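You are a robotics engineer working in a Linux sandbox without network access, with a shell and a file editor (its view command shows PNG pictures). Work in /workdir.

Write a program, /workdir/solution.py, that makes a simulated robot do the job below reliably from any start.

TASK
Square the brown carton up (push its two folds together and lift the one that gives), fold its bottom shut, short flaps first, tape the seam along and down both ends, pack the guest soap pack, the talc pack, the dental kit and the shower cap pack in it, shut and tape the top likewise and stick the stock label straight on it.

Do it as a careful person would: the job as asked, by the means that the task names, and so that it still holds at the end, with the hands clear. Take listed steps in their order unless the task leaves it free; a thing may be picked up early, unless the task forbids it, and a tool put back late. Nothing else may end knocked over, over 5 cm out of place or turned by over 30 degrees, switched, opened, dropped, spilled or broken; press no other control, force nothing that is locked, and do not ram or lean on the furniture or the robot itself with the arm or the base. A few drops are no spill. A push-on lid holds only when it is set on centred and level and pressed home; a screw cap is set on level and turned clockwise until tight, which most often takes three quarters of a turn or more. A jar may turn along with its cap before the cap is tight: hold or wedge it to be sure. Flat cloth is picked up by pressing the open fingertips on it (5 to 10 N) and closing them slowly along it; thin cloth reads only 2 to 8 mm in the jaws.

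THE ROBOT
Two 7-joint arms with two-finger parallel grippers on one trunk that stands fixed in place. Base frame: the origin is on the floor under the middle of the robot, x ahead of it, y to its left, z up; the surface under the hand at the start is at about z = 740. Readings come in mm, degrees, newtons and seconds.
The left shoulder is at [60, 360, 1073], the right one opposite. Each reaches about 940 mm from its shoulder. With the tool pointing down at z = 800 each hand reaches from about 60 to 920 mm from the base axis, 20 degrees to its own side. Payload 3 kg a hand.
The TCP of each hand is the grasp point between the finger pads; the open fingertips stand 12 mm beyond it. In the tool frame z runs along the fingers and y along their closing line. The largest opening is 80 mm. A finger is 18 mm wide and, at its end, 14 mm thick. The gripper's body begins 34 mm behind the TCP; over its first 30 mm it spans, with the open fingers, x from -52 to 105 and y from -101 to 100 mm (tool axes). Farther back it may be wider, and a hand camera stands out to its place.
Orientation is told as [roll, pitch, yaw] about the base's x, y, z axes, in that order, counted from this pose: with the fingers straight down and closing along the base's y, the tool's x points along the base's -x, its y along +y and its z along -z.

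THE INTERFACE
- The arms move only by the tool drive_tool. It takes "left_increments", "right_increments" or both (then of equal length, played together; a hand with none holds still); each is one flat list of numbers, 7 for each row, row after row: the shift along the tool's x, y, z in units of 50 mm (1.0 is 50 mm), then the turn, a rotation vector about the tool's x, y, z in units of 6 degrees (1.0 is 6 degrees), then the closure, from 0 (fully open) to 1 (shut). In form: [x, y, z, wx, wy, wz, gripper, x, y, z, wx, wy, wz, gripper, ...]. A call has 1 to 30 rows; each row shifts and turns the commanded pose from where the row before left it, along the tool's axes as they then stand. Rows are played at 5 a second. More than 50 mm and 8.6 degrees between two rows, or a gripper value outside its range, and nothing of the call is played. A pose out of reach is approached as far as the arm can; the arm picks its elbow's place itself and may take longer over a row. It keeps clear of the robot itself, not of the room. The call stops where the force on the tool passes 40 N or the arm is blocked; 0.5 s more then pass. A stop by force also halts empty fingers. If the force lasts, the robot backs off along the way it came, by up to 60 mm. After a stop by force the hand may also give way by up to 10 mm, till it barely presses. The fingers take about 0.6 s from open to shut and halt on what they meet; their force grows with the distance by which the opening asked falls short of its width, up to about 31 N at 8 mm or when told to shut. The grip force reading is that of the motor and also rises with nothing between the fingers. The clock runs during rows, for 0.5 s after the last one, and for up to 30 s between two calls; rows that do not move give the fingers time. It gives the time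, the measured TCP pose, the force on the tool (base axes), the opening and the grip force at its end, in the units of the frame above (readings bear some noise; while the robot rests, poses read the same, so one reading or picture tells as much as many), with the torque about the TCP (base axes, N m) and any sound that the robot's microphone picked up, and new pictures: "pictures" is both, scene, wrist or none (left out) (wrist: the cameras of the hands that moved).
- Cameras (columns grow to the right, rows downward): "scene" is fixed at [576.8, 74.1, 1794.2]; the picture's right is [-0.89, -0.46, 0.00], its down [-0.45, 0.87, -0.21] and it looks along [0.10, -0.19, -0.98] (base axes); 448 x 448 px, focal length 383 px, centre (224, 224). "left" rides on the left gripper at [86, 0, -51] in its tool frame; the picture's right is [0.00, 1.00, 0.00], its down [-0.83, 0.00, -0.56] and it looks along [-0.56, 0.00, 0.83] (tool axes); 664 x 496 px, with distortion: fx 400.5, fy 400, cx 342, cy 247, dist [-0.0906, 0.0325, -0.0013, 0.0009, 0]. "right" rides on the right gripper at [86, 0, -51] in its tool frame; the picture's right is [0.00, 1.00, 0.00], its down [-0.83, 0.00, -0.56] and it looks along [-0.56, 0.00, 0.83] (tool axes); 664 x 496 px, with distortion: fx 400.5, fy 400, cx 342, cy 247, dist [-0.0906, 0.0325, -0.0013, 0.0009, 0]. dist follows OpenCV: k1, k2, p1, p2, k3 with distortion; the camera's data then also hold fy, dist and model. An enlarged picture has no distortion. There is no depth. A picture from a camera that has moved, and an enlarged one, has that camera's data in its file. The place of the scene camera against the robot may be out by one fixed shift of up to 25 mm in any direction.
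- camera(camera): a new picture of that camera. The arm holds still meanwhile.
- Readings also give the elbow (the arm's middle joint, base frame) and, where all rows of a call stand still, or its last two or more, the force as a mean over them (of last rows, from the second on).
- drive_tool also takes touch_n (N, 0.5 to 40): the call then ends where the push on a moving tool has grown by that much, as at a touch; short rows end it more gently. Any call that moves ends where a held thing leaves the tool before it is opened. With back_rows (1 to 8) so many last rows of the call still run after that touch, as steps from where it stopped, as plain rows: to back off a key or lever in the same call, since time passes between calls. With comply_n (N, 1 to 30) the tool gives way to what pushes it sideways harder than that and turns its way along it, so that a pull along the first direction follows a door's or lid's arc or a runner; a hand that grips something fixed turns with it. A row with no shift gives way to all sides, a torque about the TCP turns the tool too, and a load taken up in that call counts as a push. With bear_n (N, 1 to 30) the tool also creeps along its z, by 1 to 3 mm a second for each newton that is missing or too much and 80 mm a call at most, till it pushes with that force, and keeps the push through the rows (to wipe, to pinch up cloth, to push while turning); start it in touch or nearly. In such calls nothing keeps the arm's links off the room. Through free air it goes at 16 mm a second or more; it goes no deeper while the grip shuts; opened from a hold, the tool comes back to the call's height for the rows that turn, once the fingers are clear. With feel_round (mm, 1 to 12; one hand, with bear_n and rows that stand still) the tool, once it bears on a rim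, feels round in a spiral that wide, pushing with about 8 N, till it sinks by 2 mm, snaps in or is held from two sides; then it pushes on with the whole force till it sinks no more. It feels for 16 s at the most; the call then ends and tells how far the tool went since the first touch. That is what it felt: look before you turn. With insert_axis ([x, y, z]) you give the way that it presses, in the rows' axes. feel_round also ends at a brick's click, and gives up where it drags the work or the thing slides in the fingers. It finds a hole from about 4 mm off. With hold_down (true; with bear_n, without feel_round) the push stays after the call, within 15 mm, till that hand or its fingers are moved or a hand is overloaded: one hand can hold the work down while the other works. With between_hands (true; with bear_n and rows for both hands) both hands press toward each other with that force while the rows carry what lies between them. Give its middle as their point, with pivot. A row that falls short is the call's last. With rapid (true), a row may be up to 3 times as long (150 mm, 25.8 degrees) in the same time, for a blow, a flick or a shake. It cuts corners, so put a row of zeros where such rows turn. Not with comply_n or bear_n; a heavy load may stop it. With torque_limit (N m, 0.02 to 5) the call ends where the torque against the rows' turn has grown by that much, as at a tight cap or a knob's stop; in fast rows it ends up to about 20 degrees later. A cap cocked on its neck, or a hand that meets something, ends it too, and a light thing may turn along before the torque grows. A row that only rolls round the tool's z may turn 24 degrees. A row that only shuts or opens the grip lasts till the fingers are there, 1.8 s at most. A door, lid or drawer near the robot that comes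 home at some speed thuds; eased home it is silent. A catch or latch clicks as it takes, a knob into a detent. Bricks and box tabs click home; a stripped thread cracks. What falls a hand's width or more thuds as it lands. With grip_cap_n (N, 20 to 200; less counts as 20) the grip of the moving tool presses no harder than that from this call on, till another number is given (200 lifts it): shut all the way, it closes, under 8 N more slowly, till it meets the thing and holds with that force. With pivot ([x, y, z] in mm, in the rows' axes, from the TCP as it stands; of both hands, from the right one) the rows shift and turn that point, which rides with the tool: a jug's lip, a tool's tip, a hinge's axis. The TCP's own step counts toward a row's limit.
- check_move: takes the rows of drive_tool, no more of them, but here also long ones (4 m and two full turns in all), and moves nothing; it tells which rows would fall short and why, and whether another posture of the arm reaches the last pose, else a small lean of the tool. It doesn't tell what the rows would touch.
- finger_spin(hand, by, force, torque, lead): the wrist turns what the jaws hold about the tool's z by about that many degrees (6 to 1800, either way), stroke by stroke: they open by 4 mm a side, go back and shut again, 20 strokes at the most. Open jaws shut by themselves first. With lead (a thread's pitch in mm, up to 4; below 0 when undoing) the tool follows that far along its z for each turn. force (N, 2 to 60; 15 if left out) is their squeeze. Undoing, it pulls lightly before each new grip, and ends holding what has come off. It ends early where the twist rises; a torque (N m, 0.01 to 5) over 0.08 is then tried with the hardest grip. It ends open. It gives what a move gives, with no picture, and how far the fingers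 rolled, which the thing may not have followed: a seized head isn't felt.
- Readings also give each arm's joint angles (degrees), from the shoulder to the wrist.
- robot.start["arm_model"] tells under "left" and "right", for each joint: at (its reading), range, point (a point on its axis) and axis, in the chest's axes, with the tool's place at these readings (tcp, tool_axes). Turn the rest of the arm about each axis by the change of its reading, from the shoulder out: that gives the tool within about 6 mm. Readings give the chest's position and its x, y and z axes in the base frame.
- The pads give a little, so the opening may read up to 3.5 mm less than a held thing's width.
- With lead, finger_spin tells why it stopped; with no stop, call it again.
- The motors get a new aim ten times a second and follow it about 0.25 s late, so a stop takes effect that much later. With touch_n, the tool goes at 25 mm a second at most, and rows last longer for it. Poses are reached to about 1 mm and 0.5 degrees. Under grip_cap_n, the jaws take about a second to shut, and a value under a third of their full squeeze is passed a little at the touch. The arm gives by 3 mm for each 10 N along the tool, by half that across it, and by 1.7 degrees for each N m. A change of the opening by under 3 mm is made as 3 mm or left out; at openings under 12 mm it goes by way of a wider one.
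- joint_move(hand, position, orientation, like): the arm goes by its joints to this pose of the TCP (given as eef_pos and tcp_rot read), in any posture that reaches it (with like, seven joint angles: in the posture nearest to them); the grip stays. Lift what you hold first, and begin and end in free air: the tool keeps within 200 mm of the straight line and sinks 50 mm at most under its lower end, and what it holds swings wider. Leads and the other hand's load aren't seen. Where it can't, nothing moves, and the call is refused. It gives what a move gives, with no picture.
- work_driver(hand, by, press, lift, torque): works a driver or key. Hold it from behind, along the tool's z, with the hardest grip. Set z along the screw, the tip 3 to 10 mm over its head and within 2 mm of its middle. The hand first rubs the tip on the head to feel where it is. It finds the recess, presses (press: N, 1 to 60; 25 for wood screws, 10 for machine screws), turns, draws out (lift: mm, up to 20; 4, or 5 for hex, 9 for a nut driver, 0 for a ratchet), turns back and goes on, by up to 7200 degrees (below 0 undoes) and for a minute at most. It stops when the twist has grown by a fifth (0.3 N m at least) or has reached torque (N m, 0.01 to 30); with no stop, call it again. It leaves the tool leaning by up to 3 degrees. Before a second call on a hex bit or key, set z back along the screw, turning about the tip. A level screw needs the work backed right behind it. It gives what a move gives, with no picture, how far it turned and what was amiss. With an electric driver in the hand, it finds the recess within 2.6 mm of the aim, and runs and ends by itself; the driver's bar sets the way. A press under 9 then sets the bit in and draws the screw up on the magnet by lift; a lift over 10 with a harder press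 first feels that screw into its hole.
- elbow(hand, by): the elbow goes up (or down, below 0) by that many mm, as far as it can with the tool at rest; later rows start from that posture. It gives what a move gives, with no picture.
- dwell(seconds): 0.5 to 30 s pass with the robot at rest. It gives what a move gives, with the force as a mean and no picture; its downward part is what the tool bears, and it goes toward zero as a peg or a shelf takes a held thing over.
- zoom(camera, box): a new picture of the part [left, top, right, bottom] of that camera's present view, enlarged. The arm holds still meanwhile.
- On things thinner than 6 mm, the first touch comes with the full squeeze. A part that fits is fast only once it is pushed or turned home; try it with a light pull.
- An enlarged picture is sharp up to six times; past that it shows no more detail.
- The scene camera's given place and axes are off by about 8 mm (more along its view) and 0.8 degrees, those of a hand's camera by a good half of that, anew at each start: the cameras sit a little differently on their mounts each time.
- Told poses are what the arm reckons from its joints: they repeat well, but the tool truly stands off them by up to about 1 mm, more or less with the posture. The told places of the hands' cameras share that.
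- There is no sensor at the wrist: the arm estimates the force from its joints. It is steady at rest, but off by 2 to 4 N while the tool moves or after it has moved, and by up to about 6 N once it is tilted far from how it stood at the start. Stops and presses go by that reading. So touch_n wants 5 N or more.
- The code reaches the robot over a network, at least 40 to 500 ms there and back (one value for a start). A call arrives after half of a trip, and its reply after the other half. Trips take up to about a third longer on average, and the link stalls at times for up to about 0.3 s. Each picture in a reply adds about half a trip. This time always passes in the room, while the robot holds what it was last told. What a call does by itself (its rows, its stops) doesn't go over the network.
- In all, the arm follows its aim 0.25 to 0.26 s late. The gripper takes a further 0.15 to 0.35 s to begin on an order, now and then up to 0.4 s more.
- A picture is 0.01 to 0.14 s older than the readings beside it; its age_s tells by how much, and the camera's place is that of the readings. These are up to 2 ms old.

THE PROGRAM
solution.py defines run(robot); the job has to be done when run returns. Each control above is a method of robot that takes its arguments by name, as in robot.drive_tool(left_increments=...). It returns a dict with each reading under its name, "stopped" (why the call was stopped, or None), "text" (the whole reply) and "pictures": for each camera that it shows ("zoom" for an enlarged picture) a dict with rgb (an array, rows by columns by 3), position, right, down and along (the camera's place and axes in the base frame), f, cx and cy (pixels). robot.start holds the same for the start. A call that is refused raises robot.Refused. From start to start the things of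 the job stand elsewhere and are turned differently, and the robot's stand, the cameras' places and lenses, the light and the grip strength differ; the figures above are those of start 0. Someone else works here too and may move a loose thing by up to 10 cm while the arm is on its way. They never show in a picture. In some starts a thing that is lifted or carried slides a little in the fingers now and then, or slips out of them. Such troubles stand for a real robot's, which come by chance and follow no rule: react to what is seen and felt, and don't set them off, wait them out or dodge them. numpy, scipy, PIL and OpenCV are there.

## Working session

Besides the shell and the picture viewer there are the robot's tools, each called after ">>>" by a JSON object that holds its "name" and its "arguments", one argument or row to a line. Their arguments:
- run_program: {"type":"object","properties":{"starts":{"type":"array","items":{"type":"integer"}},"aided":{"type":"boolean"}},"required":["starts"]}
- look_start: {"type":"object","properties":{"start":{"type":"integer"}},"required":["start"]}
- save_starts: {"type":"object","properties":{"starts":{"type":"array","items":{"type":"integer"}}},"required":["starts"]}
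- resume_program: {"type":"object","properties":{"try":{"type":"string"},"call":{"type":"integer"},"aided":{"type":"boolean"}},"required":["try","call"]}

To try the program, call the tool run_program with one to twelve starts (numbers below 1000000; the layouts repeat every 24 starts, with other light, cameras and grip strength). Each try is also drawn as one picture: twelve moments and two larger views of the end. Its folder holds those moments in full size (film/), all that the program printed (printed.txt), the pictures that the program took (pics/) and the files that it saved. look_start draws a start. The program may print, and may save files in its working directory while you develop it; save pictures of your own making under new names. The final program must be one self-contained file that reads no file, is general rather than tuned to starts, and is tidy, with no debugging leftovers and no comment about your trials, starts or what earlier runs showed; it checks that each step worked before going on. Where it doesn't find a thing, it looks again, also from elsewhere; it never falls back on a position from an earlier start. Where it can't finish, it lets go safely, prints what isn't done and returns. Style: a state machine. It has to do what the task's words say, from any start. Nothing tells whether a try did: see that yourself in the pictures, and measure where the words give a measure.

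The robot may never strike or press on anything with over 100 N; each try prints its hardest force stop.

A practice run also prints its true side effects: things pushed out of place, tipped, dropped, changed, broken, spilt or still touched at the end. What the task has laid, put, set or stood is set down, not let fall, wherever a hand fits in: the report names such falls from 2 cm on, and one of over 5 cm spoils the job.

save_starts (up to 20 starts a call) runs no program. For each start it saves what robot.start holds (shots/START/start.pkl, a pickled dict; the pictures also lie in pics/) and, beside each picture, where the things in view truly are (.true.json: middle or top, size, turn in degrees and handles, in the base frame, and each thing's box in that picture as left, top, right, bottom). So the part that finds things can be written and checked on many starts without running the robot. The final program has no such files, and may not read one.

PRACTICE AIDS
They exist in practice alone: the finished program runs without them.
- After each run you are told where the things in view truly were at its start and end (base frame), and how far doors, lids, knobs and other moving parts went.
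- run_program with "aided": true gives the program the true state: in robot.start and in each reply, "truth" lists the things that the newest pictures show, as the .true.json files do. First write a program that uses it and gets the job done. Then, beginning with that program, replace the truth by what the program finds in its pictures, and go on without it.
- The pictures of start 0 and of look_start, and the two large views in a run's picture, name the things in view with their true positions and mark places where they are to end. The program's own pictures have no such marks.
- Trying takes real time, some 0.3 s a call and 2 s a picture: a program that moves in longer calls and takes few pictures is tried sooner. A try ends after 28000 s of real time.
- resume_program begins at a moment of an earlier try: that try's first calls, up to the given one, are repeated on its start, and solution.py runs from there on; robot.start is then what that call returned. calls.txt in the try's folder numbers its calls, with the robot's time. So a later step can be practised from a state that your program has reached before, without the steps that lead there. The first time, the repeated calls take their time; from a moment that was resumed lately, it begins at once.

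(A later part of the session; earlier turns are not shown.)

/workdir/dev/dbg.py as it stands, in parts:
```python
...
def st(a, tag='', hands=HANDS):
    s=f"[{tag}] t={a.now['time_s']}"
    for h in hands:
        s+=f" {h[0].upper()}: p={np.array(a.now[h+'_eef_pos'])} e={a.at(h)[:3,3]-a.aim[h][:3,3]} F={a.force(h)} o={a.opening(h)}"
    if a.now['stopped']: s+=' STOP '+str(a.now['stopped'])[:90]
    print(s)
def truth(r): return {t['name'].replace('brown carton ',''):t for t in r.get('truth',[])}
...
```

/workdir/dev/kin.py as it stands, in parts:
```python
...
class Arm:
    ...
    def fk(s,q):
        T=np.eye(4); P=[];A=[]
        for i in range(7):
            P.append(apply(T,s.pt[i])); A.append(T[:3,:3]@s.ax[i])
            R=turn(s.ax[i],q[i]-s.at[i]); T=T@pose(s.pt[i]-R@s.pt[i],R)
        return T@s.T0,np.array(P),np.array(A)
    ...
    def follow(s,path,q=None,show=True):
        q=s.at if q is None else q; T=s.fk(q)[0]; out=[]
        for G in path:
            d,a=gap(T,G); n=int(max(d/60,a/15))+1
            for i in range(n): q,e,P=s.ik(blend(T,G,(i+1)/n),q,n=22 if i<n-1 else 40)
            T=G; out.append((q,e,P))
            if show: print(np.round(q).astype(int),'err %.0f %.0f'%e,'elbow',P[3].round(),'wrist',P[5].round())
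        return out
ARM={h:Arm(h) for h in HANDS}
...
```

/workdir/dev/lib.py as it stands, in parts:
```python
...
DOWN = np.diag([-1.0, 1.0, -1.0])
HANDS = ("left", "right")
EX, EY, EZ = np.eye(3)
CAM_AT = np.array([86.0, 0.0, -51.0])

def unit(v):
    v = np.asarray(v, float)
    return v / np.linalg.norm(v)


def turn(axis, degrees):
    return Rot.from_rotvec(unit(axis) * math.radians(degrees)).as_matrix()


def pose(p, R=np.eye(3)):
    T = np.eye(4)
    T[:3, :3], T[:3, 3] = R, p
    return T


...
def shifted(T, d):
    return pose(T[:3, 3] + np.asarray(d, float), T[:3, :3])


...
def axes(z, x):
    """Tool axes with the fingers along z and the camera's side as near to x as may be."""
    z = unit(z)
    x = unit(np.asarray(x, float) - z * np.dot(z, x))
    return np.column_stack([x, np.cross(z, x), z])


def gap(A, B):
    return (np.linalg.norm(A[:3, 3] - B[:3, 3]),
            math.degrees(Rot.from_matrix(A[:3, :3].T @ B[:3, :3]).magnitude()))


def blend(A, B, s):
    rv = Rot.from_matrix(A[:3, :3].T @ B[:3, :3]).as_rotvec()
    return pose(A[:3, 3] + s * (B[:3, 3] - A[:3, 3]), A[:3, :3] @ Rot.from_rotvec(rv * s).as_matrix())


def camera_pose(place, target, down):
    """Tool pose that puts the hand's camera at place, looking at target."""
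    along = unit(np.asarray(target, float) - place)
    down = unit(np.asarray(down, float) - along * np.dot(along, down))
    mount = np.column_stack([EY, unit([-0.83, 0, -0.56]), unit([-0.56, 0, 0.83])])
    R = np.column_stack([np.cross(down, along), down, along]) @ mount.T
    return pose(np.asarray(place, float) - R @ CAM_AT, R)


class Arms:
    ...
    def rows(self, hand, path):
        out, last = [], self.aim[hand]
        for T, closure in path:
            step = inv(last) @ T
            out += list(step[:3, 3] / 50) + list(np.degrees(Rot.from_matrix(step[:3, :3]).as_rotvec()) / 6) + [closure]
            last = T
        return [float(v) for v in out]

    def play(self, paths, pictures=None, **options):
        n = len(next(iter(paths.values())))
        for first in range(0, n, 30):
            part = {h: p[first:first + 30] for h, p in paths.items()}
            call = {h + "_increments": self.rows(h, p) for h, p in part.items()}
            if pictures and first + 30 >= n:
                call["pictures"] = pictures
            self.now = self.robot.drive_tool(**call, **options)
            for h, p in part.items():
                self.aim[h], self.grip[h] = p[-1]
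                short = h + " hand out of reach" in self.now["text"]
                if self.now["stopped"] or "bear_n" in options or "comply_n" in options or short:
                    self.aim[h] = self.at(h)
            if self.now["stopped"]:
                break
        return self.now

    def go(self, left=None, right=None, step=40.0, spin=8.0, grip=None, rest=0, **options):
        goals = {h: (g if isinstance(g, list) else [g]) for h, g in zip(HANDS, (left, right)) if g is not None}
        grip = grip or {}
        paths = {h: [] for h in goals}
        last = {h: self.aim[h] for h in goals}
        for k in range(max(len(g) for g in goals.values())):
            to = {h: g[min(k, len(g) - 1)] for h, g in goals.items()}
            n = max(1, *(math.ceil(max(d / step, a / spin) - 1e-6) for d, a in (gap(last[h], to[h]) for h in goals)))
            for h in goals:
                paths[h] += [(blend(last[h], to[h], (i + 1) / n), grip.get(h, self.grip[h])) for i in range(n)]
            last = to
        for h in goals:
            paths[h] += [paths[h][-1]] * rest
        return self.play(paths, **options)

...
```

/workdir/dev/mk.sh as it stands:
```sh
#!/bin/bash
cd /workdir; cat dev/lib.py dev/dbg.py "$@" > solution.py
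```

>>> {"name": "resume_program", "arguments": {
  "try": "014_start6",
  "call": 14,
  "aided": true
}}

```text
start 6: the program ran to its end; ended at 85 s after 21 calls; force stops 4, the hardest at 51 N; side effects: none; picture: runs/015_start6/film.png
truly, at the start (base frame, mm): brown carton middle [594.0, -94.0, 742.0], turned -78.0 degrees; guest soap pack middle [638.0, 109.0, 756.0], turned 29.0 degrees; brown carton inside top [551.0, -104.0, 818.0], turned -78.0 degrees; talc pack middle [518.0, 127.0, 757.0], turned -121.0 degrees; dental kit middle [556.0, 240.0, 754.0], turned -16.0 degrees; shower cap pack middle [693.0, 293.0, 754.0], turned 89.0 degrees; stock label middle [818.0, 93.0, 815.0], turned -61.0 degrees; brown carton back bottom flap middle [538.0, -259.0, 751.0], turned to 0.0 degrees (shut 90.0, open 0.0); brown carton back wall middle [625.0, -241.0, 751.0], turned to 178.0 degrees (shut 90.0, open 0.0); brown carton front bottom flap middle [508.0, -113.0, 742.0], turned to 0.0 degrees (shut 90.0, open 0.0); brown carton left bottom flap middle [504.0, -78.0, 748.0], turned to 0.0 degrees (shut 90.0, open 0.0); brown carton left wall middle [587.0, -60.0, 748.0], turned to 2.0 degrees (shut 90.0, open 0.0); brown carton back top flap middle [712.0, -223.0, 751.0], turned to 0.0 degrees (shut 90.0, open 0.0); brown carton front top flap middle [681.0, -76.0, 742.0], turned to 0.0 degrees (shut 90.0, open 0.0); brown carton left top flap middle [670.0, -43.0, 748.0], turned to 0.0 degrees (shut 90.0, open 0.0); blue tape gun middle [701.0, -497.0, 769.0], turned 4.0 degrees
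truly, at the end (base frame, mm): brown carton middle [568.0, -98.0, 742.0], turned -89.0 degrees; guest soap pack middle [638.0, 109.0, 756.0], turned 29.0 degrees; talc pack middle [512.0, 132.0, 757.0], turned -113.0 degrees; dental kit middle [556.0, 240.0, 754.0], turned -16.0 degrees; shower cap pack middle [693.0, 293.0, 754.0], turned 89.0 degrees; stock label middle [818.0, 93.0, 815.0], turned -61.0 degrees; brown carton left wall middle [566.0, 15.0, 819.0], turned to 90.8 degrees (shut 90.0, open 0.0); brown carton left bottom flap middle [481.0, 14.0, 819.0], turned to 0.0 degrees (shut 90.0, open 0.0); brown carton left top flap middle [651.0, 17.0, 819.0], turned to 0.0 degrees (shut 90.0, open 0.0); brown carton right wall middle [570.0, -208.0, 819.0], turned to 90.8 degrees (shut 90.0, open 0.0); brown carton right top flap middle [655.0, -207.0, 819.0], turned to -0.0 degrees (shut 90.0, open 0.0); brown carton right bottom flap middle [485.0, -210.0, 819.0], turned to -0.0 degrees (shut 90.0, open 0.0); brown carton back wall middle [568.0, -95.0, 895.0], turned to 89.2 degrees (shut 90.0, open 0.0); brown carton front bottom flap middle [479.0, -99.0, 742.0], turned to 0.4 degrees (shut 90.0, open 0.0); brown carton back top flap middle [657.0, -94.0, 895.0], turned to 0.0 degrees (shut 90.0, open 0.0); brown carton front top flap middle [657.0, -96.0, 742.0], turned to 0.2 degrees (shut 90.0, open 0.0)
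truly, parts that move: brown carton back bottom flap turns from 90 (shut) to 0 (open) degrees: 0 at the start, 0 to 0 on the way, 0 at the end; brown carton back wall turns from 90 (shut) to 0 (open) degrees: 178 at the start, 45 to 178 on the way, 89.2 at the end; brown carton front bottom flap turns from 90 (shut) to 0 (open) degrees: 0 at the start, 0 to 0.4 on the way, 0.4 at the end; brown carton left bottom flap turns from 90 (shut) to 0 (open) degrees: 0 at the start, 0 to 0 on the way, 0 at the end; brown carton left wall turns from 90 (shut) to 0 (open) degrees: 2 at the start, 2 to 135 on the way, 90.8 at the end; brown carton back top flap turns from 90 (shut) to 0 (open) degrees: 0 at the start, 0 to 0 on the way, 0 at the end; brown carton front top flap turns from 90 (shut) to 0 (open) degrees: 0 at the start, 0 to 0.2 on the way, 0.2 at the end; brown carton left top flap turns from 90 (shut) to 0 (open) degrees: 0 at the start, 0 to 0 on the way, 0 at the end
0
[90] t=42.9 L: p=[565.8  -8.2 755. ] e=[-0.1  1.9 -0.1] F=[-0.7  0.3 -0.9] o=44.0 R: p=[ 575.2 -268.8  862.4] e=[0.9 0.1 6.4] F=[-4.4 -3.5 21.5] o=44.0
      wall 91.4 back 88.6 [572.0, -148.0, 742.0] -88.0 0
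[100] t=45.1 L: p=[566.9   8.4 755.1] e=[1.4 5.3 0. ] F=[-1.9  8.7 -1.1] o=44.0 R: p=[ 573.7 -246.2  853.3] e=[ 0.3 -3.3 -0.4] F=[ -0.4 -10.9   6.9] o=44.0
      wall 102.2 back 77.9 [572.0, -144.0, 742.0] -88.0 0
[110] t=47.3 L: p=[566.6  23.3 755.6] e=[1.6 6.1 0.5] F=[-1.6 12.2 -1.6] o=44.0 R: p=[ 572.7 -222.7  845. ] e=[ 0.2 -5.  -2. ] F=[  0.8 -14.1   2.6] o=44.0
      wall 121.3 back 58.7 [572.0, -149.0, 747.0] -88.0 3
[120] t=49.7 L: p=[566.7  39.5 775.4] e=[2.3 6.3 0.3] F=[ 0.2 11.2 -2.2] o=44.0 R: p=[ 573.5 -200.7  840. ] e=[ 1.8 -6.7  4.1] F=[ -1.9 -18.4  15.7] o=44.0
      wall 135.0 back 45.0 [573.0, -138.0, 761.0] -88.0 10
[135] t=52.0 L: p=[564.6  71.  802.8] e=[0. 0. 0.] F=[ 0.3  0.8 -0.8] o=44.0 R: p=[ 575.9 -175.5  833.5] e=[0. 0. 0.] F=[-1.  -1.4  6.3] o=44.0 STOP stopped in row 8 (right hand): the force on the tool passed its limit at 48 N (the reading
      wall 134.9 back 45.1 [573.0, -100.0, 770.0] -88.0 15
[150] t=53.6 L: p=[563.3  94.5 815.5] e=[0. 0. 0.] F=[ 0.1  1.  -1.2] o=44.0 R: p=[ 577.4 -166.4  831.8] e=[0. 0. 0.] F=[-0.8 -2.7  2.9] o=44.0 STOP stopped in row 5 (right hand): the force on the tool passed its limit at 43 N (the reading
      wall 133.8 back 46.2 [574.0, -90.0, 767.0] -88.0 13
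[135] t=55.1 L: p=[563.9  97.6 813.9] e=[ 0.6  3.1 -1.6] F=[-0.3  2.5 -1.6] o=44.0 R: p=[ 579.5 -162.9  830. ] e=[0. 0. 0.] F=[-1.5 -1.2  6. ] o=44.0 STOP stopped in row 4 (right hand): the force on the tool passed its limit at 51 N (the reading
      wall 135.0 back 45.0 [575.0, -88.0, 768.0] -88.0 14
[120] t=57.3 L: p=[564.4  97.1 813.6] e=[ 1.1  2.6 -1.9] F=[-0.8 -0.3 -0.9] o=44.0 R: p=[ 571.6 -194.   841.1] e=[-0.1 -0.  -0.8] F=[-1.   0.2  1.8] o=44.0
      wall 112.4 back 67.6 [568.0, -98.0, 742.0] -89.0 0
[105] t=59.3 L: p=[564.3  97.1 813.5] e=[ 1.   2.6 -2. ] F=[-0.8 -0.6 -0.6] o=44.0 R: p=[ 572.5 -230.3  856.4] e=[-0.4 -0.2 -0.5] F=[-0.6  0.6  0.1] o=44.0
      wall 90.8 back 89.2 [568.0, -98.0, 742.0] -89.0 0
[90] t=61.3 L: p=[564.4  97.1 813.5] e=[ 1.1  2.6 -2. ] F=[-0.8 -0.6 -0.7] o=44.0 R: p=[ 574.3 -268.8  862. ] e=[0.  0.1 0. ] F=[-1.6  1.4  1.1] o=44.0
      wall 90.8 back 89.2 [568.0, -98.0, 742.0] -89.0 0
      wall 90.8 back 89.2 [568.0, -98.0, 742.0] -89.0 0
      wall 90.8 back 89.2 [568.0, -98.0, 742.0] -89.0 0
```

```bash
cd /workdir; head -12 runs/015_start6/printed.txt; cat runs/015_start6/calls.txt | tail -24 | tr '\n' ';'
```

```text
[start] t=30.4 L: p=[566.4 -23.1 755.1] e=[0. 0. 0.] F=[-0.4  4.2 -1.1] o=44.0 R: p=[ 575.9 -298.5  885.7] e=[0. 0. 0.] F=[-0.2 -5.3  2.7] o=44.0
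[-14] t=32.2 L: p=[566.1 -22.4 755.3] e=[-0.3  0.7  0.2] F=[-0.7  6.  -1.4] o=44.0 R: p=[ 576.4 -295.9  885.3] e=[ 1.2 -0.9 11.6] F=[ -6.  -10.7  26.2] o=44.0
[-10] t=33.5 L: p=[566.1 -22.2 755.8] e=[-0.3  0.9  0.7] F=[-0.6  5.2 -1.4] o=44.0 R: p=[ 576.7 -296.1  885.2] e=[ 1.5 -1.1 15.5] F=[ -9.4 -11.9  34.8] o=44.0
[-6] t=34.5 L: p=[566.9 -22.1 755.1] e=[0.5 1.  0. ] F=[ 0.5  2.3 -1.3] o=44.0 R: p=[ 578.1 -296.6  885.2] e=[0. 0. 0.] F=[-1.8 -2.3  4. ] o=44.0 STOP stopped in row 2 (right hand): the force on the tool passed its limit at 46 N (the reading
[-3] t=36.6 L: p=[567.2 -21.8 755.7] e=[0.8 1.3 0.6] F=[-0.1  2.2 -0.7] o=44.0 R: p=[ 575.4 -295.4  861.5] e=[ 0.2 -0.4 -1.2] F=[-1.7 -3.3  3.5] o=44.0
[0] t=37.9 L: p=[567.1 -21.9 755.7] e=[0.7 1.2 0.6] F=[ 0.2  1.8 -0.7] o=44.0 R: p=[ 575.5 -295.6  861.3] e=[ 0.3 -0.6  1.6] F=[-3.3 -3.6  9. ] o=44.0
[3] t=39.2 L: p=[566.9 -21.9 755.8] e=[0.5 1.2 0.7] F=[ 0.2  1.8 -0.8] o=44.0 R: p=[ 575.7 -295.8  861.1] e=[ 0.5 -0.8  4.4] F=[-5.5 -4.2 15.7] o=44.0
[6] t=40.5 L: p=[566.8 -21.9 755.9] e=[0.4 1.2 0.8] F=[ 0.2  1.9 -0.9] o=44.0 R: p=[ 575.8 -295.5  861. ] e=[ 0.6 -0.5  7.3] F=[-5.2 -5.6 22.3] o=44.0
      wall 81.1 back 98.9 [571.0, -149.0, 742.0] -88.0 0
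[90] t=42.9 L: p=[565.8  -8.2 755. ] e=[-0.1  1.9 -0.1] F=[-0.7  0.3 -0.9] o=44.0 R: p=[ 575.2 -268.8  862.4] e=[0.9 0.1 6.4] F=[-4.4 -3.5 21.5] o=44.0
      wall 91.4 back 88.6 [572.0, -148.0, 742.0] -88.0 0
[100] t=45.1 L: p=[566.9   8.4 755.1] e=[1.4 5.3 0. ] F=[-1.9  8.7 -1.1] o=44.0 R: p=[ 573.7 -246.2  853.3] e=[ 0.3 -3.3 -0.4] F=[ -0.4 -10.9   6.9] o=44.0
12 27.7 s drive_tool;13 30.2 s drive_tool;14 30.4 s camera;15 32.2 s drive_tool;16 33.5 s drive_tool;17 34.5 s drive_tool;18 36.6 s drive_tool;19 37.9 s drive_tool;20 39.2 s drive_tool;21 40.5 s drive_tool;22 40.7 s camera;23 42.9 s drive_tool;24 45.1 s drive_tool;25 47.3 s drive_tool;26 49.7 s drive_tool;27 52.0 s drive_tool;28 53.6 s drive_tool;29 55.1 s drive_tool;30 57.3 s drive_tool;31 59.3 s drive_tool;32 61.3 s drive_tool;33 64.3 s drive_tool;34 85.1 s dwell;35 85.3 s camera;
```

View /workdir/runs/015_start6/film.png

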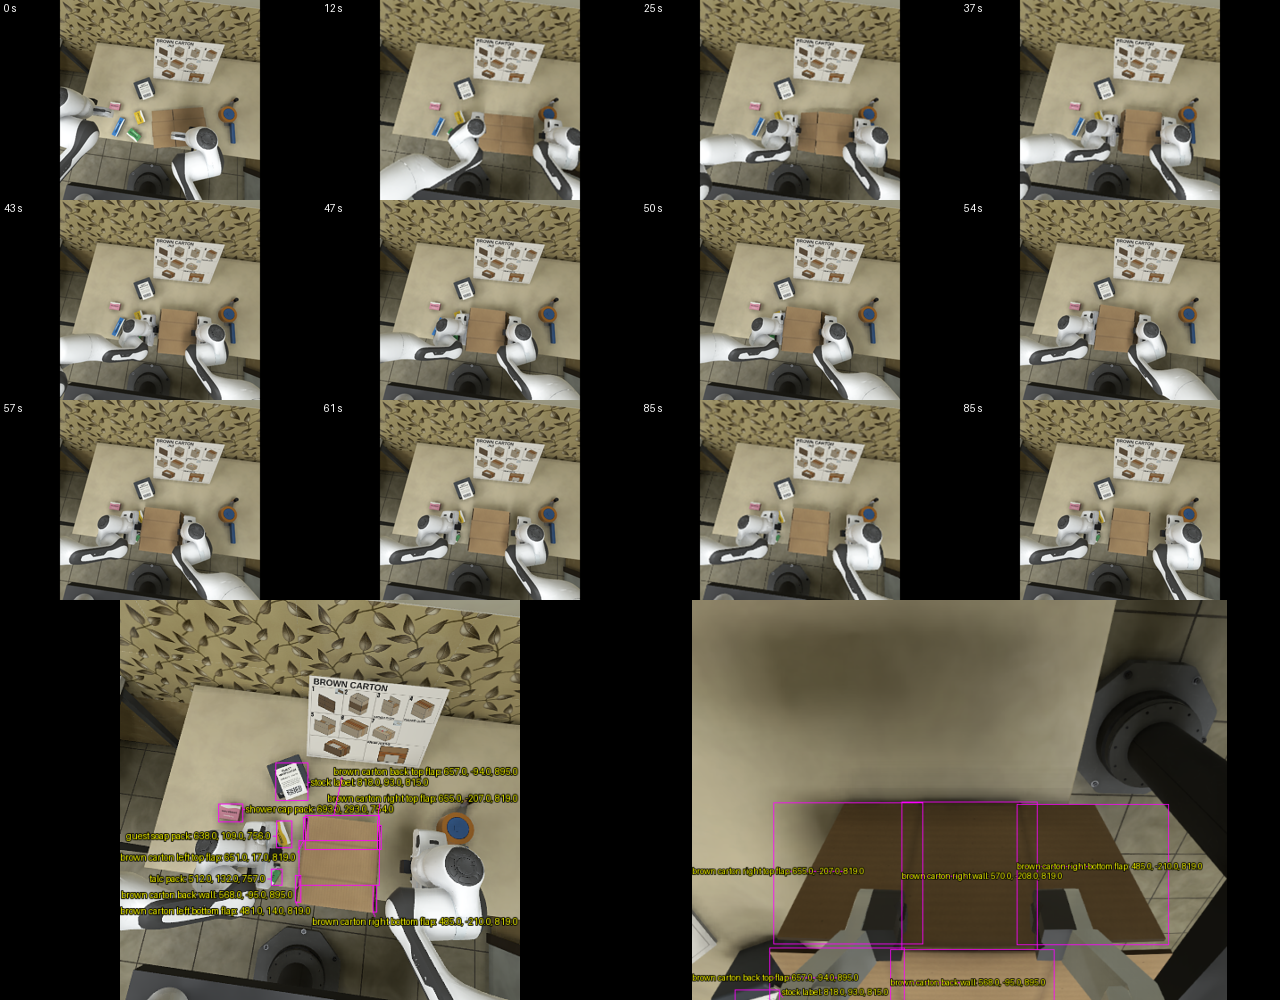

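```bash
cd /workdir; cat >> dev/dbg.py <<'E'
def flaps(r):
    T=truth(r); s='      '
    for n,t in sorted(T.items()):
        if 'now' in t: s+=f"{''.join(w[0] for w in n.split())}={t['now']:g} "
    c=T.get('brown carton',{}); print(s,c.get('centre'),c.get('yaw'),c.get('tilt'))
E
cat > dev/e10.py <<'E'
def run(robot):
    a=Arms(robot)
    u=turn(EZ,-89)@EX; v=np.cross(EZ,u); O=np.array([568,-98,819.])
    def pair(O,r,d):
        x=turn(u,-r)@EZ
        return dict(left=pose(O-u*(114+12+d),axes(u,x)),right=pose(O+u*(114+12+d),axes(-u,x)))
    a.go(left=shifted(a.aim['left'],[0,20,100]),right=shifted(a.aim['right'],[0,0,10]),grip={'left':.4,'right':.4})
    a.go(**pair(O+[0,0,120],0,30)); st(a,'above')
    a.go(**pair(O,0,10),rest=2,pictures='scene'); st(a,'beside'); flaps(a.now)
    for d in (0,-2,-4):
        a.go(**pair(O,0,d),step=4,rest=2); st(a,d)
    O2=np.array([580,-170,900.])
    a.go(**pair(O+[0,0,80],0,-4),step=15,rest=2,pictures='scene'); st(a,'lifted'); flaps(a.now)
    a.go(**pair(O2,90,-4),step=15,spin=6,rest=2,pictures='scene'); st(a,'turned'); flaps(a.now)
    for z in (872,868,866):
        O2[2]=z; a.go(**pair(O2,90,-4),step=8,rest=2); st(a,z)
    a.go(**pair(O2,90,25),step=8,rest=2,pictures='scene'); st(a,'free'); flaps(a.now)
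    a.go(**pair(O2+[0,0,220],90,60),pictures='scene'); st(a,'free'); flaps(a.now)
    for t in a.now['truth']:
        if 'flap' in t['name'] or 'wall' in t['name']: print(t['name'],t['centre'],t['pivot'])
E
dev/mk.sh dev/e10.py
```

```text
(no output)
```

>>> {"name": "resume_program", "arguments": {
  "try": "015_start6",
  "call": 33,
  "aided": true
}}

```text
start 6: the program crashed; ended at 75 s after 5 calls; force stops 4, the hardest at 51 N; side effects: none; picture: runs/016_start6/film.png
truly, at the start (base frame, mm): brown carton middle [594.0, -94.0, 742.0], turned -78.0 degrees; guest soap pack middle [638.0, 109.0, 756.0], turned 29.0 degrees; brown carton inside top [551.0, -104.0, 818.0], turned -78.0 degrees; talc pack middle [518.0, 127.0, 757.0], turned -121.0 degrees; dental kit middle [556.0, 240.0, 754.0], turned -16.0 degrees; shower cap pack middle [693.0, 293.0, 754.0], turned 89.0 degrees; stock label middle [818.0, 93.0, 815.0], turned -61.0 degrees; brown carton back bottom flap middle [538.0, -259.0, 751.0], turned to 0.0 degrees (shut 90.0, open 0.0); brown carton back wall middle [625.0, -241.0, 751.0], turned to 178.0 degrees (shut 90.0, open 0.0); brown carton front bottom flap middle [508.0, -113.0, 742.0], turned to 0.0 degrees (shut 90.0, open 0.0); brown carton left bottom flap middle [504.0, -78.0, 748.0], turned to 0.0 degrees (shut 90.0, open 0.0); brown carton left wall middle [587.0, -60.0, 748.0], turned to 2.0 degrees (shut 90.0, open 0.0); brown carton back top flap middle [712.0, -223.0, 751.0], turned to 0.0 degrees (shut 90.0, open 0.0); brown carton front top flap middle [681.0, -76.0, 742.0], turned to 0.0 degrees (shut 90.0, open 0.0); brown carton left top flap middle [670.0, -43.0, 748.0], turned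 to 0.0 degrees (shut 90.0, open 0.0); blue tape gun middle [701.0, -497.0, 769.0], turned 4.0 degrees
truly, at the end (base frame, mm): brown carton middle [568.0, -98.0, 742.0], turned -89.0 degrees; guest soap pack middle [638.0, 109.0, 756.0], turned 29.0 degrees; talc pack middle [512.0, 132.0, 757.0], turned -113.0 degrees; dental kit middle [556.0, 240.0, 754.0], turned -16.0 degrees; shower cap pack middle [693.0, 293.0, 754.0], turned 89.0 degrees; stock label middle [818.0, 93.0, 815.0], turned -61.0 degrees; brown carton left wall middle [566.0, 15.0, 819.0], turned to 90.8 degrees (shut 90.0, open 0.0); brown carton right wall middle [570.0, -208.0, 819.0], turned to 90.8 degrees (shut 90.0, open 0.0); brown carton left top flap middle [651.0, 17.0, 819.0], turned to 0.0 degrees (shut 90.0, open 0.0); brown carton left bottom flap middle [481.0, 14.0, 819.0], turned to 0.0 degrees (shut 90.0, open 0.0); brown carton right bottom flap middle [485.0, -210.0, 819.0], turned to -0.0 degrees (shut 90.0, open 0.0); brown carton right top flap middle [655.0, -207.0, 819.0], turned to -0.0 degrees (shut 90.0, open 0.0); brown carton back wall middle [568.0, -95.0, 895.0], turned to 89.2 degrees (shut 90.0, open 0.0); brown carton back top flap middle [657.0, -94.0, 895.0], turned to 0.0 degrees (shut 90.0, open 0.0); brown carton back bottom flap middle [479.0, -97.0, 895.0], turned to 0.0 degrees (shut 90.0, open 0.0); brown carton front top flap middle [657.0, -96.0, 742.0], turned to 0.2 degrees (shut 90.0, open 0.0)
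truly, parts that move: brown carton back bottom flap turns from 90 (shut) to 0 (open) degrees: 0 at the start, 0 to 0 on the way, 0 at the end; brown carton back wall turns from 90 (shut) to 0 (open) degrees: 178 at the start, 45 to 178 on the way, 89.2 at the end; brown carton front bottom flap turns from 90 (shut) to 0 (open) degrees: 0 at the start, 0 to 0.4 on the way, 0.4 at the end; brown carton left bottom flap turns from 90 (shut) to 0 (open) degrees: 0 at the start, 0 to 0 on the way, 0 at the end; brown carton left wall turns from 90 (shut) to 0 (open) degrees: 2 at the start, 2 to 135 on the way, 90.8 at the end; brown carton back top flap turns from 90 (shut) to 0 (open) degrees: 0 at the start, 0 to 0 on the way, 0 at the end; brown carton front top flap turns from 90 (shut) to 0 (open) degrees: 0 at the start, 0 to 0.2 on the way, 0.2 at the end; brown carton left top flap turns from 90 (shut) to 0 (open) degrees: 0 at the start, 0 to 0 on the way, 0 at the end
     TEXT right hand out of reach, approached as far as the arm can: row 20 (row 20: joint 5, 6 at its end (1 is at the shoulder); short by 1.0 mm and 7.0 degrees)
     SHORT right 7 33 [-72.7, 88.7, 70.1, 109.6, -164.0, -32.7, -95.8]
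[above] t=72.7 L: p=[564.5  65.3 935. ] e=[-0.8  7.3 -4. ] F=[-0.5 -1.6  0.3] o=48.0 R: p=[ 570.5 -260.8  941.6] e=[0. 0. 0.] F=[-0.7 -1.   0. ] o=48.0
     TEXT right hand out of reach, approached as far as the arm can: row 1 (row 1: joint 5, 6 at its end (1 is at the shoulder); short by 22.0 mm and 6.0 degrees)
     SHORT right 122 33 [-72.6, 89.5, 70.0, 109.6, -164.3, -32.5, -96.5]
[beside] t=73.6 L: p=[571.5  60.9 912.4] e=[ 5.9 22.9 93.4] F=[-0.9 -0.7  1.4] o=48.0 R: p=[ 570.3 -258.9  938.4] e=[0. 0. 0.] F=[-2.   0.1  0.9] o=48.0
      bbf=0 btf=0 bw=89.2 ftf=0.2 lbf=0 ltf=0 lw=90.8 rbf=-0 rtf=-0 rw=90.8  [568.0, -98.0, 742.0] -89.0 0
Traceback (most recent call last):
  File "solution.py", line 178, in run
    a.go(**pair(O,0,d),step=4,rest=2); st(a,d)
    ~~~~^^^^^^^^^^^^^^^^^^^^^^^^^^^^^
  File "solution.py", line 127, in go
    return self.play(paths, **options)
           ~~~~~~~~~^^^^^^^^^^^^^^^^^^
  File "solution.py", line 149, in _p
    r=_play(self,paths,pictures,**o)
  File "solution.py", line 104, in play
    self.now = self.robot.drive_tool(**call, **options)
               ~~~~~~~~~~~~~~~~~~~~~^^^^^^^^^^^^^^^^^^^
Refused: row 1 steps farther than a row can; nothing moved
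```

```bash
cd /workdir; cat > dev/e11.py <<'E'
def run(robot):
    a=Arms(robot)
    J=lambda t: print(t,a.now['left_joint angles'],a.now['right_joint angles'],a.now['left_elbow'],a.now['right_elbow'])
    J('start')
    u=turn(EZ,-89)@EX; v=np.cross(EZ,u); O=np.array([568,-98,819.])
    def pair(O,r,d):
        x=turn(u,-r)@EZ
        return dict(left=pose(O-u*(114+12+d),axes(u,x)),right=pose(O+u*(114+12+d),axes(-u,x)))
    a.go(left=shifted(a.aim['left'],[0,20,100]),right=shifted(a.aim['right'],[0,0,10]),grip={'left':.4,'right':.4}); J('up')
    G=pair(O+[0,0,120],0,30); A=dict(a.aim)
    for s in (.25,.5,.75):
        a.go(**{h:blend(A[h],G[h],s) for h in HANDS}); J(s)
    for h,like in (('left',[-18,46,23,120,84,74,17]),('right',[-10,45,16,120,88,79,17])):
        pass
    path=[(blend(a.aim['right'],G['right'],s),.4) for s in (.33,.66,1)]
    print(robot.check_move(right_increments=a.rows('right',path)))
E
dev/mk.sh dev/e11.py; cd dev; python3 -c "
from kin import *
np.set_printoptions(suppress=True,linewidth=200)
u=-EY
ARM['right'].follow([pose([570,-260,940],axes(-EZ,u)),pose([570,-260,940],axes([0,1,-1],u)),pose([570,-260,940],axes(EY,EZ))])
ARM['left'].follow([pose([570,60,940],axes(-EZ,-u)),pose([570,60,940],axes([0,-1,-1],-u)),pose([570,60,940],axes(-EY,EZ))])
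"
```

```text
[  8   6   3 132  -1  42 -79] err 0 0 elbow [ 173. -340. 1379.] wrist [ 484. -277. 1147.]
[  -6   10    5  131   56   57 -130] err 0 0 elbow [ 195. -366. 1370.] wrist [ 503. -366. 1127.]
[ -39   31   28  124   71   85 -209] err 0 120 elbow [ 259. -472. 1306.] wrist [ 524. -467. 1016.]
[ 12  17  19 117  -8  47 -54] err 0 0 elbow [ 220.  299. 1351.] wrist [ 499.  112. 1147.]
[ -17   19   43  126   57   34 -115] err 0 0 elbow [ 231.  354. 1351.] wrist [ 490.  180. 1113.]
[-21  33  35 123  89  70  27] err 0 0 elbow [ 291.  399. 1301.] wrist [ 530.  267. 1018.]
```

>>> {"name": "resume_program", "arguments": {
  "try": "015_start6",
  "call": 33,
  "aided": true
}}

```text
start 6: the program ran to its end; ended at 74 s after 5 calls; force stops 0; side effects: none; picture: runs/017_start6/film.png
truly, at the start (base frame, mm): brown carton middle [594.0, -94.0, 742.0], turned -78.0 degrees; guest soap pack middle [638.0, 109.0, 756.0], turned 29.0 degrees; brown carton inside top [551.0, -104.0, 818.0], turned -78.0 degrees; talc pack middle [518.0, 127.0, 757.0], turned -121.0 degrees; dental kit middle [556.0, 240.0, 754.0], turned -16.0 degrees; shower cap pack middle [693.0, 293.0, 754.0], turned 89.0 degrees; stock label middle [818.0, 93.0, 815.0], turned -61.0 degrees; brown carton back bottom flap middle [538.0, -259.0, 751.0], turned to 0.0 degrees (shut 90.0, open 0.0); brown carton back wall middle [625.0, -241.0, 751.0], turned to 178.0 degrees (shut 90.0, open 0.0); brown carton front bottom flap middle [508.0, -113.0, 742.0], turned to 0.0 degrees (shut 90.0, open 0.0); brown carton left bottom flap middle [504.0, -78.0, 748.0], turned to 0.0 degrees (shut 90.0, open 0.0); brown carton left wall middle [587.0, -60.0, 748.0], turned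 to 2.0 degrees (shut 90.0, open 0.0); brown carton back top flap middle [712.0, -223.0, 751.0], turned to 0.0 degrees (shut 90.0, open 0.0); brown carton front top flap middle [681.0, -76.0, 742.0], turned to 0.0 degrees (shut 90.0, open 0.0); brown carton left top flap middle [670.0, -43.0, 748.0], turned to 0.0 degrees (shut 90.0, open 0.0); blue tape gun middle [701.0, -497.0, 769.0], turned 4.0 degrees
truly, at the end (base frame, mm): brown carton middle [568.0, -98.0, 742.0], turned -89.0 degrees; guest soap pack middle [638.0, 109.0, 756.0], turned 29.0 degrees; talc pack middle [512.0, 132.0, 757.0], turned -113.0 degrees; dental kit middle [556.0, 240.0, 754.0], turned -16.0 degrees; shower cap pack middle [693.0, 293.0, 754.0], turned 89.0 degrees; stock label middle [818.0, 93.0, 815.0], turned -61.0 degrees; brown carton left wall middle [566.0, 15.0, 819.0], turned to 90.8 degrees (shut 90.0, open 0.0); brown carton right wall middle [570.0, -208.0, 819.0], turned to 90.8 degrees (shut 90.0, open 0.0); brown carton left bottom flap middle [481.0, 14.0, 819.0], turned to 0.0 degrees (shut 90.0, open 0.0); brown carton left top flap middle [651.0, 17.0, 819.0], turned to 0.0 degrees (shut 90.0, open 0.0); brown carton right top flap middle [655.0, -207.0, 819.0], turned to -0.0 degrees (shut 90.0, open 0.0); brown carton right bottom flap middle [485.0, -210.0, 819.0], turned to -0.0 degrees (shut 90.0, open 0.0); brown carton back wall middle [568.0, -95.0, 895.0], turned to 89.2 degrees (shut 90.0, open 0.0); brown carton back bottom flap middle [479.0, -97.0, 895.0], turned to 0.0 degrees (shut 90.0, open 0.0); brown carton back top flap middle [657.0, -94.0, 895.0], turned to 0.0 degrees (shut 90.0, open 0.0); brown carton front bottom flap middle [479.0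, -99.0, 742.0], turned to 0.4 degrees (shut 90.0, open 0.0)
truly, parts that move: brown carton back bottom flap turns from 90 (shut) to 0 (open) degrees: 0 at the start, 0 to 0 on the way, 0 at the end; brown carton back wall turns from 90 (shut) to 0 (open) degrees: 178 at the start, 89.2 to 178 on the way, 89.2 at the end; brown carton front bottom flap turns from 90 (shut) to 0 (open) degrees: 0 at the start, 0 to 0.4 on the way, 0.4 at the end; brown carton left bottom flap turns from 90 (shut) to 0 (open) degrees: 0 at the start, 0 to 0 on the way, 0 at the end; brown carton left wall turns from 90 (shut) to 0 (open) degrees: 2 at the start, 2 to 90.8 on the way, 90.8 at the end; brown carton back top flap turns from 90 (shut) to 0 (open) degrees: 0 at the start, 0 to 0 on the way, 0 at the end; brown carton front top flap turns from 90 (shut) to 0 (open) degrees: 0 at the start, 0 to 0.2 on the way, 0.2 at the end; brown carton left top flap turns from 90 (shut) to 0 (open) degrees: 0 at the start, 0 to 0 on the way, 0 at the end
tre': [818.0, 93.0, 815.0], 'size': [76.0, 114.0, 0.0], 'yaw': -61.0, 'tilt': 0, 'foot_top_z': [814.0, 816.0]}, {'name': 'brown carton left wall', 'centre': [566.0, 15.0, 819.0], 'moves': 'turns', 'axis': [-1.0, -0.02, 0.0], 'pivot': [566.0, 15.0, 894.0], 'now': 90.8, 'shut_open': [90.0, 0.0]}, {'name': 'brown carton right wall', 'centre': [570.0, -208.0, 819.0], 'moves': 'turns', 'axis': [-1.0, -0.02, 0.0], 'pivot': [570.0, -208.0, 743.0], 'now': 90.8, 'shut_open': [90.0, 0.0]}, {'name': 'brown carton left bottom flap', 'centre': [481.0, 14.0, 819.0], 'handles': [[452.0, 14.0, 843.0]], 'moves': 'turns', 'axis': [0.0, 0.01, 1.0], 'pivot': [520.0, 15.0, 819.0], 'now': 0.0, 'shut_open': [90.0, 0.0]}, {'name': 'brown carton left top flap',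 'centre': [651.0, 17.0, 819.0], 'handles': [[681.0, 17.0, 819.0]], 'moves': 'turns', 'axis': [0.0, -0.01, -1.0], 'pivot': [613.0, 16.0, 819.0], 'now': 0.0, 'shut_open': [90.0, 0.0]}, {'name': 'brown carton right top flap', 'centre': [655.0, -207.0, 819.0], 'handles': [[685.0, -207.0, 819.0]], 'moves': 'turns', 'axis': [0.0, 0.01, 1.0], 'pivot': [617.0, -208.0, 819.0], 'now': -0.0, 'shut_open': [90.0, 0.0]}, {'name': 'brown carton right bottom flap', 'centre': [485.0, -210.0, 819.0], 'handles': [[455.0, -210.0, 795.0]], 'moves': 'turns', 'axis': [0.0, -0.01, -1.0], 'pivot': [523.0, -209.0, 819.0], 'now': -0.0, 'shut_open': [90.0, 0.0]}, {'name': 'brown carton back wall', 'centre': [568.0, -95.0, 895.0], 'moves': 'turns', 'axis': [-1.0, -0.02, 0.0], 'pivot': [570.0, -205.0, 893.0], 'now': 89.2, 'shut_open': [90.0, 0.0]}, {'name': 'brown carton back bottom flap', 'centre': [479.0, -97.0, 895.0], 'handles': [[450.0, -133.0, 895.0]], 'moves': 'turns', 'axis': [0.02, -1.0, 0.0], 'pivot': [517.0, -96.0, 895.0], 'now': 0.0, 'shut_open': [90.0, 0.0]}, {'name': 'brown carton back top flap', 'centre': [657.0, -94.0, 895.0], 'handles': [[687.0, -94.0, 895.0]], 'moves': 'turns', 'axis': [-0.02, 1.0, 0.0], 'pivot': [619.0, -95.0, 895.0], 'now': 0.0, 'shut_open': [90.0, 0.0]}, {'name': 'brown carton front bottom flap', 'centre': [479.0, -99.0, 742.0], 'handles': [[449.0, -64.0, 742.0]], 'moves': 'turns', 'axis': [-0.02, 1.0, 0.0], 'pivot': [517.0, -98.0, 742.0], 'now': 0.4, 'shut_open': [90.0, 0.0]}, {'name': 'brown carton front top flap', 'centre': [657.0, -96.0, 742.0], 'handles': [[687.0, -96.0, 742.0]], 'moves': 'turns', 'axis': [0.02, -1.0, 0.0], 'pivot': [619.0, -97.0, 742.0], 'now': 0.2, 'shut_open': [90.0, 0.0]}], 'pictures': {}}
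```

```bash
cd /workdir; cut -c1-900 runs/017_start6/printed.txt
```

```text
start [-29.4, 42.8, 49.1, 130.0, -10.1, 12.8, -68.2] [-8.6, 5.8, 15.5, 132.4, -2.8, 42.1, -82.9] [312.0, 431.0, 1268.0] [172.8, -354.9, 1378.8]
up [-46.6, 32.6, 66.8, 133.3, -4.4, 23.7, -69.1] [-8.6, 4.7, 15.5, 132.0, -2.3, 43.6, -83.3] [251.1, 452.2, 1322.0] [166.9, -354.0, 1382.2]
0.25 [-39.0, 38.3, 60.3, 118.1, 10.1, 51.0, -42.7] [-8.6, 2.2, 24.4, 146.9, 53.3, -0.2, -162.2] [281.8, 447.9, 1296.1] [151.2, -339.1, 1386.1]
0.5 [-35.8, 46.1, 55.1, 110.0, 26.2, 64.7, -15.2] [-73.7, 45.2, 70.5, 155.9, -13.9, -32.3, -173.1] [311.1, 457.0, 1258.2] [203.0, -571.9, 1276.0]
0.75 [-38.5, 49.3, 55.0, 114.6, 48.3, 62.7, 9.0] [-93.8, 98.7, 68.2, 145.0, -55.1, 7.4, -208.5] [314.0, 475.9, 1243.1] [115.9, -672.0, 994.9]
{'stopped': None, 'text': 'right hand would fall short: row 1, 2, 3 (row 1: joint 2, 7 at its end (1 is at the shoulder); short by 3.0 mm and 15.0 degrees; another posture of the arm reaches the last pose)', 'right hand would fall short': 'row 1, 2, 3 (row 1: joint 2, 7 at its end (1 is at the shoulder); short by 3.0 mm and 15.0 degrees; another posture of the arm reaches the last pose)', 'truth': [{'name': 'brown carton', 'centre': [568.0, -98.0, 742.0], 'size': [220.0, 101.0, 4.0], 'yaw': -89.0, 'tilt': 0, 'foot_top_z': [740.0, 743.0]}, {'name': 'guest soap pack', 'centre': [638.0, 109.0, 756.0], 'size': [84.0, 54.0, 32.0], 'yaw': 29.0, 'tilt': 0, 'foot_top_z': [740.0, 772.0]}, {'name': 'talc pack', 'centre': [512.0, 132.0, 757.0], 'size': [88.0, 48.0, 34.0], 'yaw': -113.0, 'tilt': 0, 'foot_top_z': [740.0, 774.0]}, {'name': 'shower cap pack', 'centre': [693.0, 293.0, 754.0], 'size': [7
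```

```bash
cd /workdir; python3 - <<'E'
s=open('dev/lib.py').read()
s=s.replace('''def camera_pose(''','''def tilt_and_twist(T, hand):
    """The tool's lean from straight down (a rotation vector) and its twist, unwrapped to suit the last joint."""
    side = SIDE[hand]
    lean = np.cross(-EZ, T[:3, 2])
    lean = lean / max(np.linalg.norm(lean), 1e-9) * math.acos(np.clip(-T[2, 2], -1, 1))
    flat = Rot.from_rotvec(-lean).as_matrix() @ T[:3, :3] @ DOWN.T
    twist = math.degrees(math.atan2(flat[1, 0], flat[0, 0]))
    wrist = T[:3, 3] - 210 * T[:3, 2] - SHOULDER[hand]
    across = unit([-wrist[1], wrist[0], 0])
    sideways = math.degrees(lean @ np.cross(EZ, across))
    middle = math.degrees(math.atan2(wrist[1], wrist[0])) - 45 * side - 0.85 * sideways
    return lean, middle + (twist - middle + 180) % 360 - 180


def glide(A, B, hand):
    """The way from pose A to pose B, as a function of a share from 0 to 1."""
    (lean_a, twist_a), (lean_b, twist_b) = tilt_and_twist(A, hand), tilt_and_twist(B, hand)
    if gap(A, B)[1] < 30:
        return lambda s: blend(A, B, s)
    return lambda s: pose(A[:3, 3] + s * (B[:3, 3] - A[:3, 3]),
                          Rot.from_rotvec(lean_a + s * (lean_b - lean_a)).as_matrix()
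                          @ turn(EZ, twist_a + s * (twist_b - twist_a)) @ DOWN)


def camera_pose(''')
s=s.replace('''CAM_AT =''','''SIDE = {"left": 1, "right": -1}
SHOULDER = {"left": np.array([60.0, 360, 1073]), "right": np.array([60.0, -360, 1073])}
CAM_AT =''')
s=s.replace('''            for h, p in part.items():
                self.aim[h], self.grip[h] = p[-1]
                short = h + " hand out of reach" in self.now["text"]
''','''            short = "hand out of reach" in self.now["text"]
            for h, p in part.items():
                self.aim[h], self.grip[h] = p[-1]
''').replace('''            if self.now["stopped"]:
                break''','''            if self.now["stopped"] or short:
                break''')
s=s.replace('''            n = max(1, *(math.ceil(max(d / step, a / spin) - 1e-6) for d, a in (gap(last[h], to[h]) for h in goals)))
            for h in goals:
                paths[h] += [(blend(last[h], to[h], (i + 1) / n), grip.get(h, self.grip[h])) for i in range(n)]
''','''            ways = {h: glide(last[h], to[h], h) for h in goals}
            parts = [gap(way(i / 6), way((i + 1) / 6)) for way in ways.values() for i in range(6)]
            n = max(1, *(math.ceil(6 * max(d / step, a / spin) - 1e-6) for d, a in parts))
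            for h in goals:
                paths[h] += [(ways[h]((i + 1) / n), grip.get(h, self.grip[h])) for i in range(n)]
''')
open('dev/lib.py','w').write(s)
E
cd dev; python3 -c "
from kin import *
np.set_printoptions(suppress=True,linewidth=200)
# check predicted j7 against model
for h in HANDS:
  sg=SIDE[h]
  for p,z in [([570,sg*100,900],-EZ),([570,-sg*100,900],-EZ),([570,sg*600,900],-EZ),([570,sg*100,900],[0,-sg,-1]),([570,sg*100,900],[0,-sg,0]),([700,sg*100,900],[1,-sg,-.5]),([570,sg*300,900],[0,sg,-1])]:
    T=pose(p,axes(z,-EX+.01*EZ)); l,t=tilt_and_twist(T,h)
    w=glide(ARM[h].fk(ARM[h].at)[0],T,h)
    q=ARM[h].follow([w(s) for s in (.25,.5,.75,1)],show=False)[-1][0]
    side=sg; wrist=T[:3,3]-210*T[:3,2]-SHOULDER[h]; across=unit([-wrist[1],wrist[0],0]); sw=math.degrees(l@np.cross(EZ,across))
    mid=math.degrees(math.atan2(wrist[1],wrist[0]))-45*side-.85*sw
    print(h,p,z,q.round(),'pred',round(-45+side*(t-mid)))
"
```

```text
left [570, 100, 900] [-0. -0. -1.] [ 18.  18.   9. 122.  -4.  40.  30.] pred 27
left [570, -100, 900] [-0. -0. -1.] [35. 35.  8. 94. -6. 51. 46.] pred 42
left [570, 600, 900] [-0. -0. -1.] [-16.  17.  -9. 124.   4.  39. -28.] pred -25
left [570, 100, 900] [0, -1, -1] [  0.  19.  20. 127.  66.  40. -36.] pred 50
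left [570, 100, 900] [0, -1, 0] [-14.  35.  21. 122.  89.  78. -65.] pred 82
left [700, 100, 900] [1, -1, -0.5] [ -8.  34.  28. 112. 138.  31. -95.] pred 72
left [570, 300, 900] [0, 1, -1] [ 20.  19.  -1. 123. -47.  65.  50.] pred -14
right [570, -100, 900] [-0. -0. -1.] [ 18.  18.   9. 122.  -4.  40.  30.] pred 27
right [570, 100, 900] [-0. -0. -1.] [34. 35.  9. 94. -7. 51. 46.] pred 42
right [570, -600, 900] [-0. -0. -1.] [-12.  17. -13. 124.   6.  39. -29.] pred -25
right [570, -100, 900] [0, 1, -1] [  8.  18.  11. 127.  69.  42. -37.] pred 50
right [570, -100, 900] [0, 1, 0] [ -2.  33.   9. 122.  93.  83. -65.] pred 82
right [700, -100, 900] [1, 1, -0.5] [  4.  31.  16. 113. 138.  35. -90.] pred 72
right [570, -300, 900] [0, -1, -1] [ 15.  19.   4. 123. -48.  66.  51.] pred -14
```

```bash
cd /workdir; sed -i 's/- 45 \* side - 0.85 \* sideways/- 45 * side + sideways/' dev/lib.py; dev/mk.sh dev/e10.py
```

```text
(no output)
```

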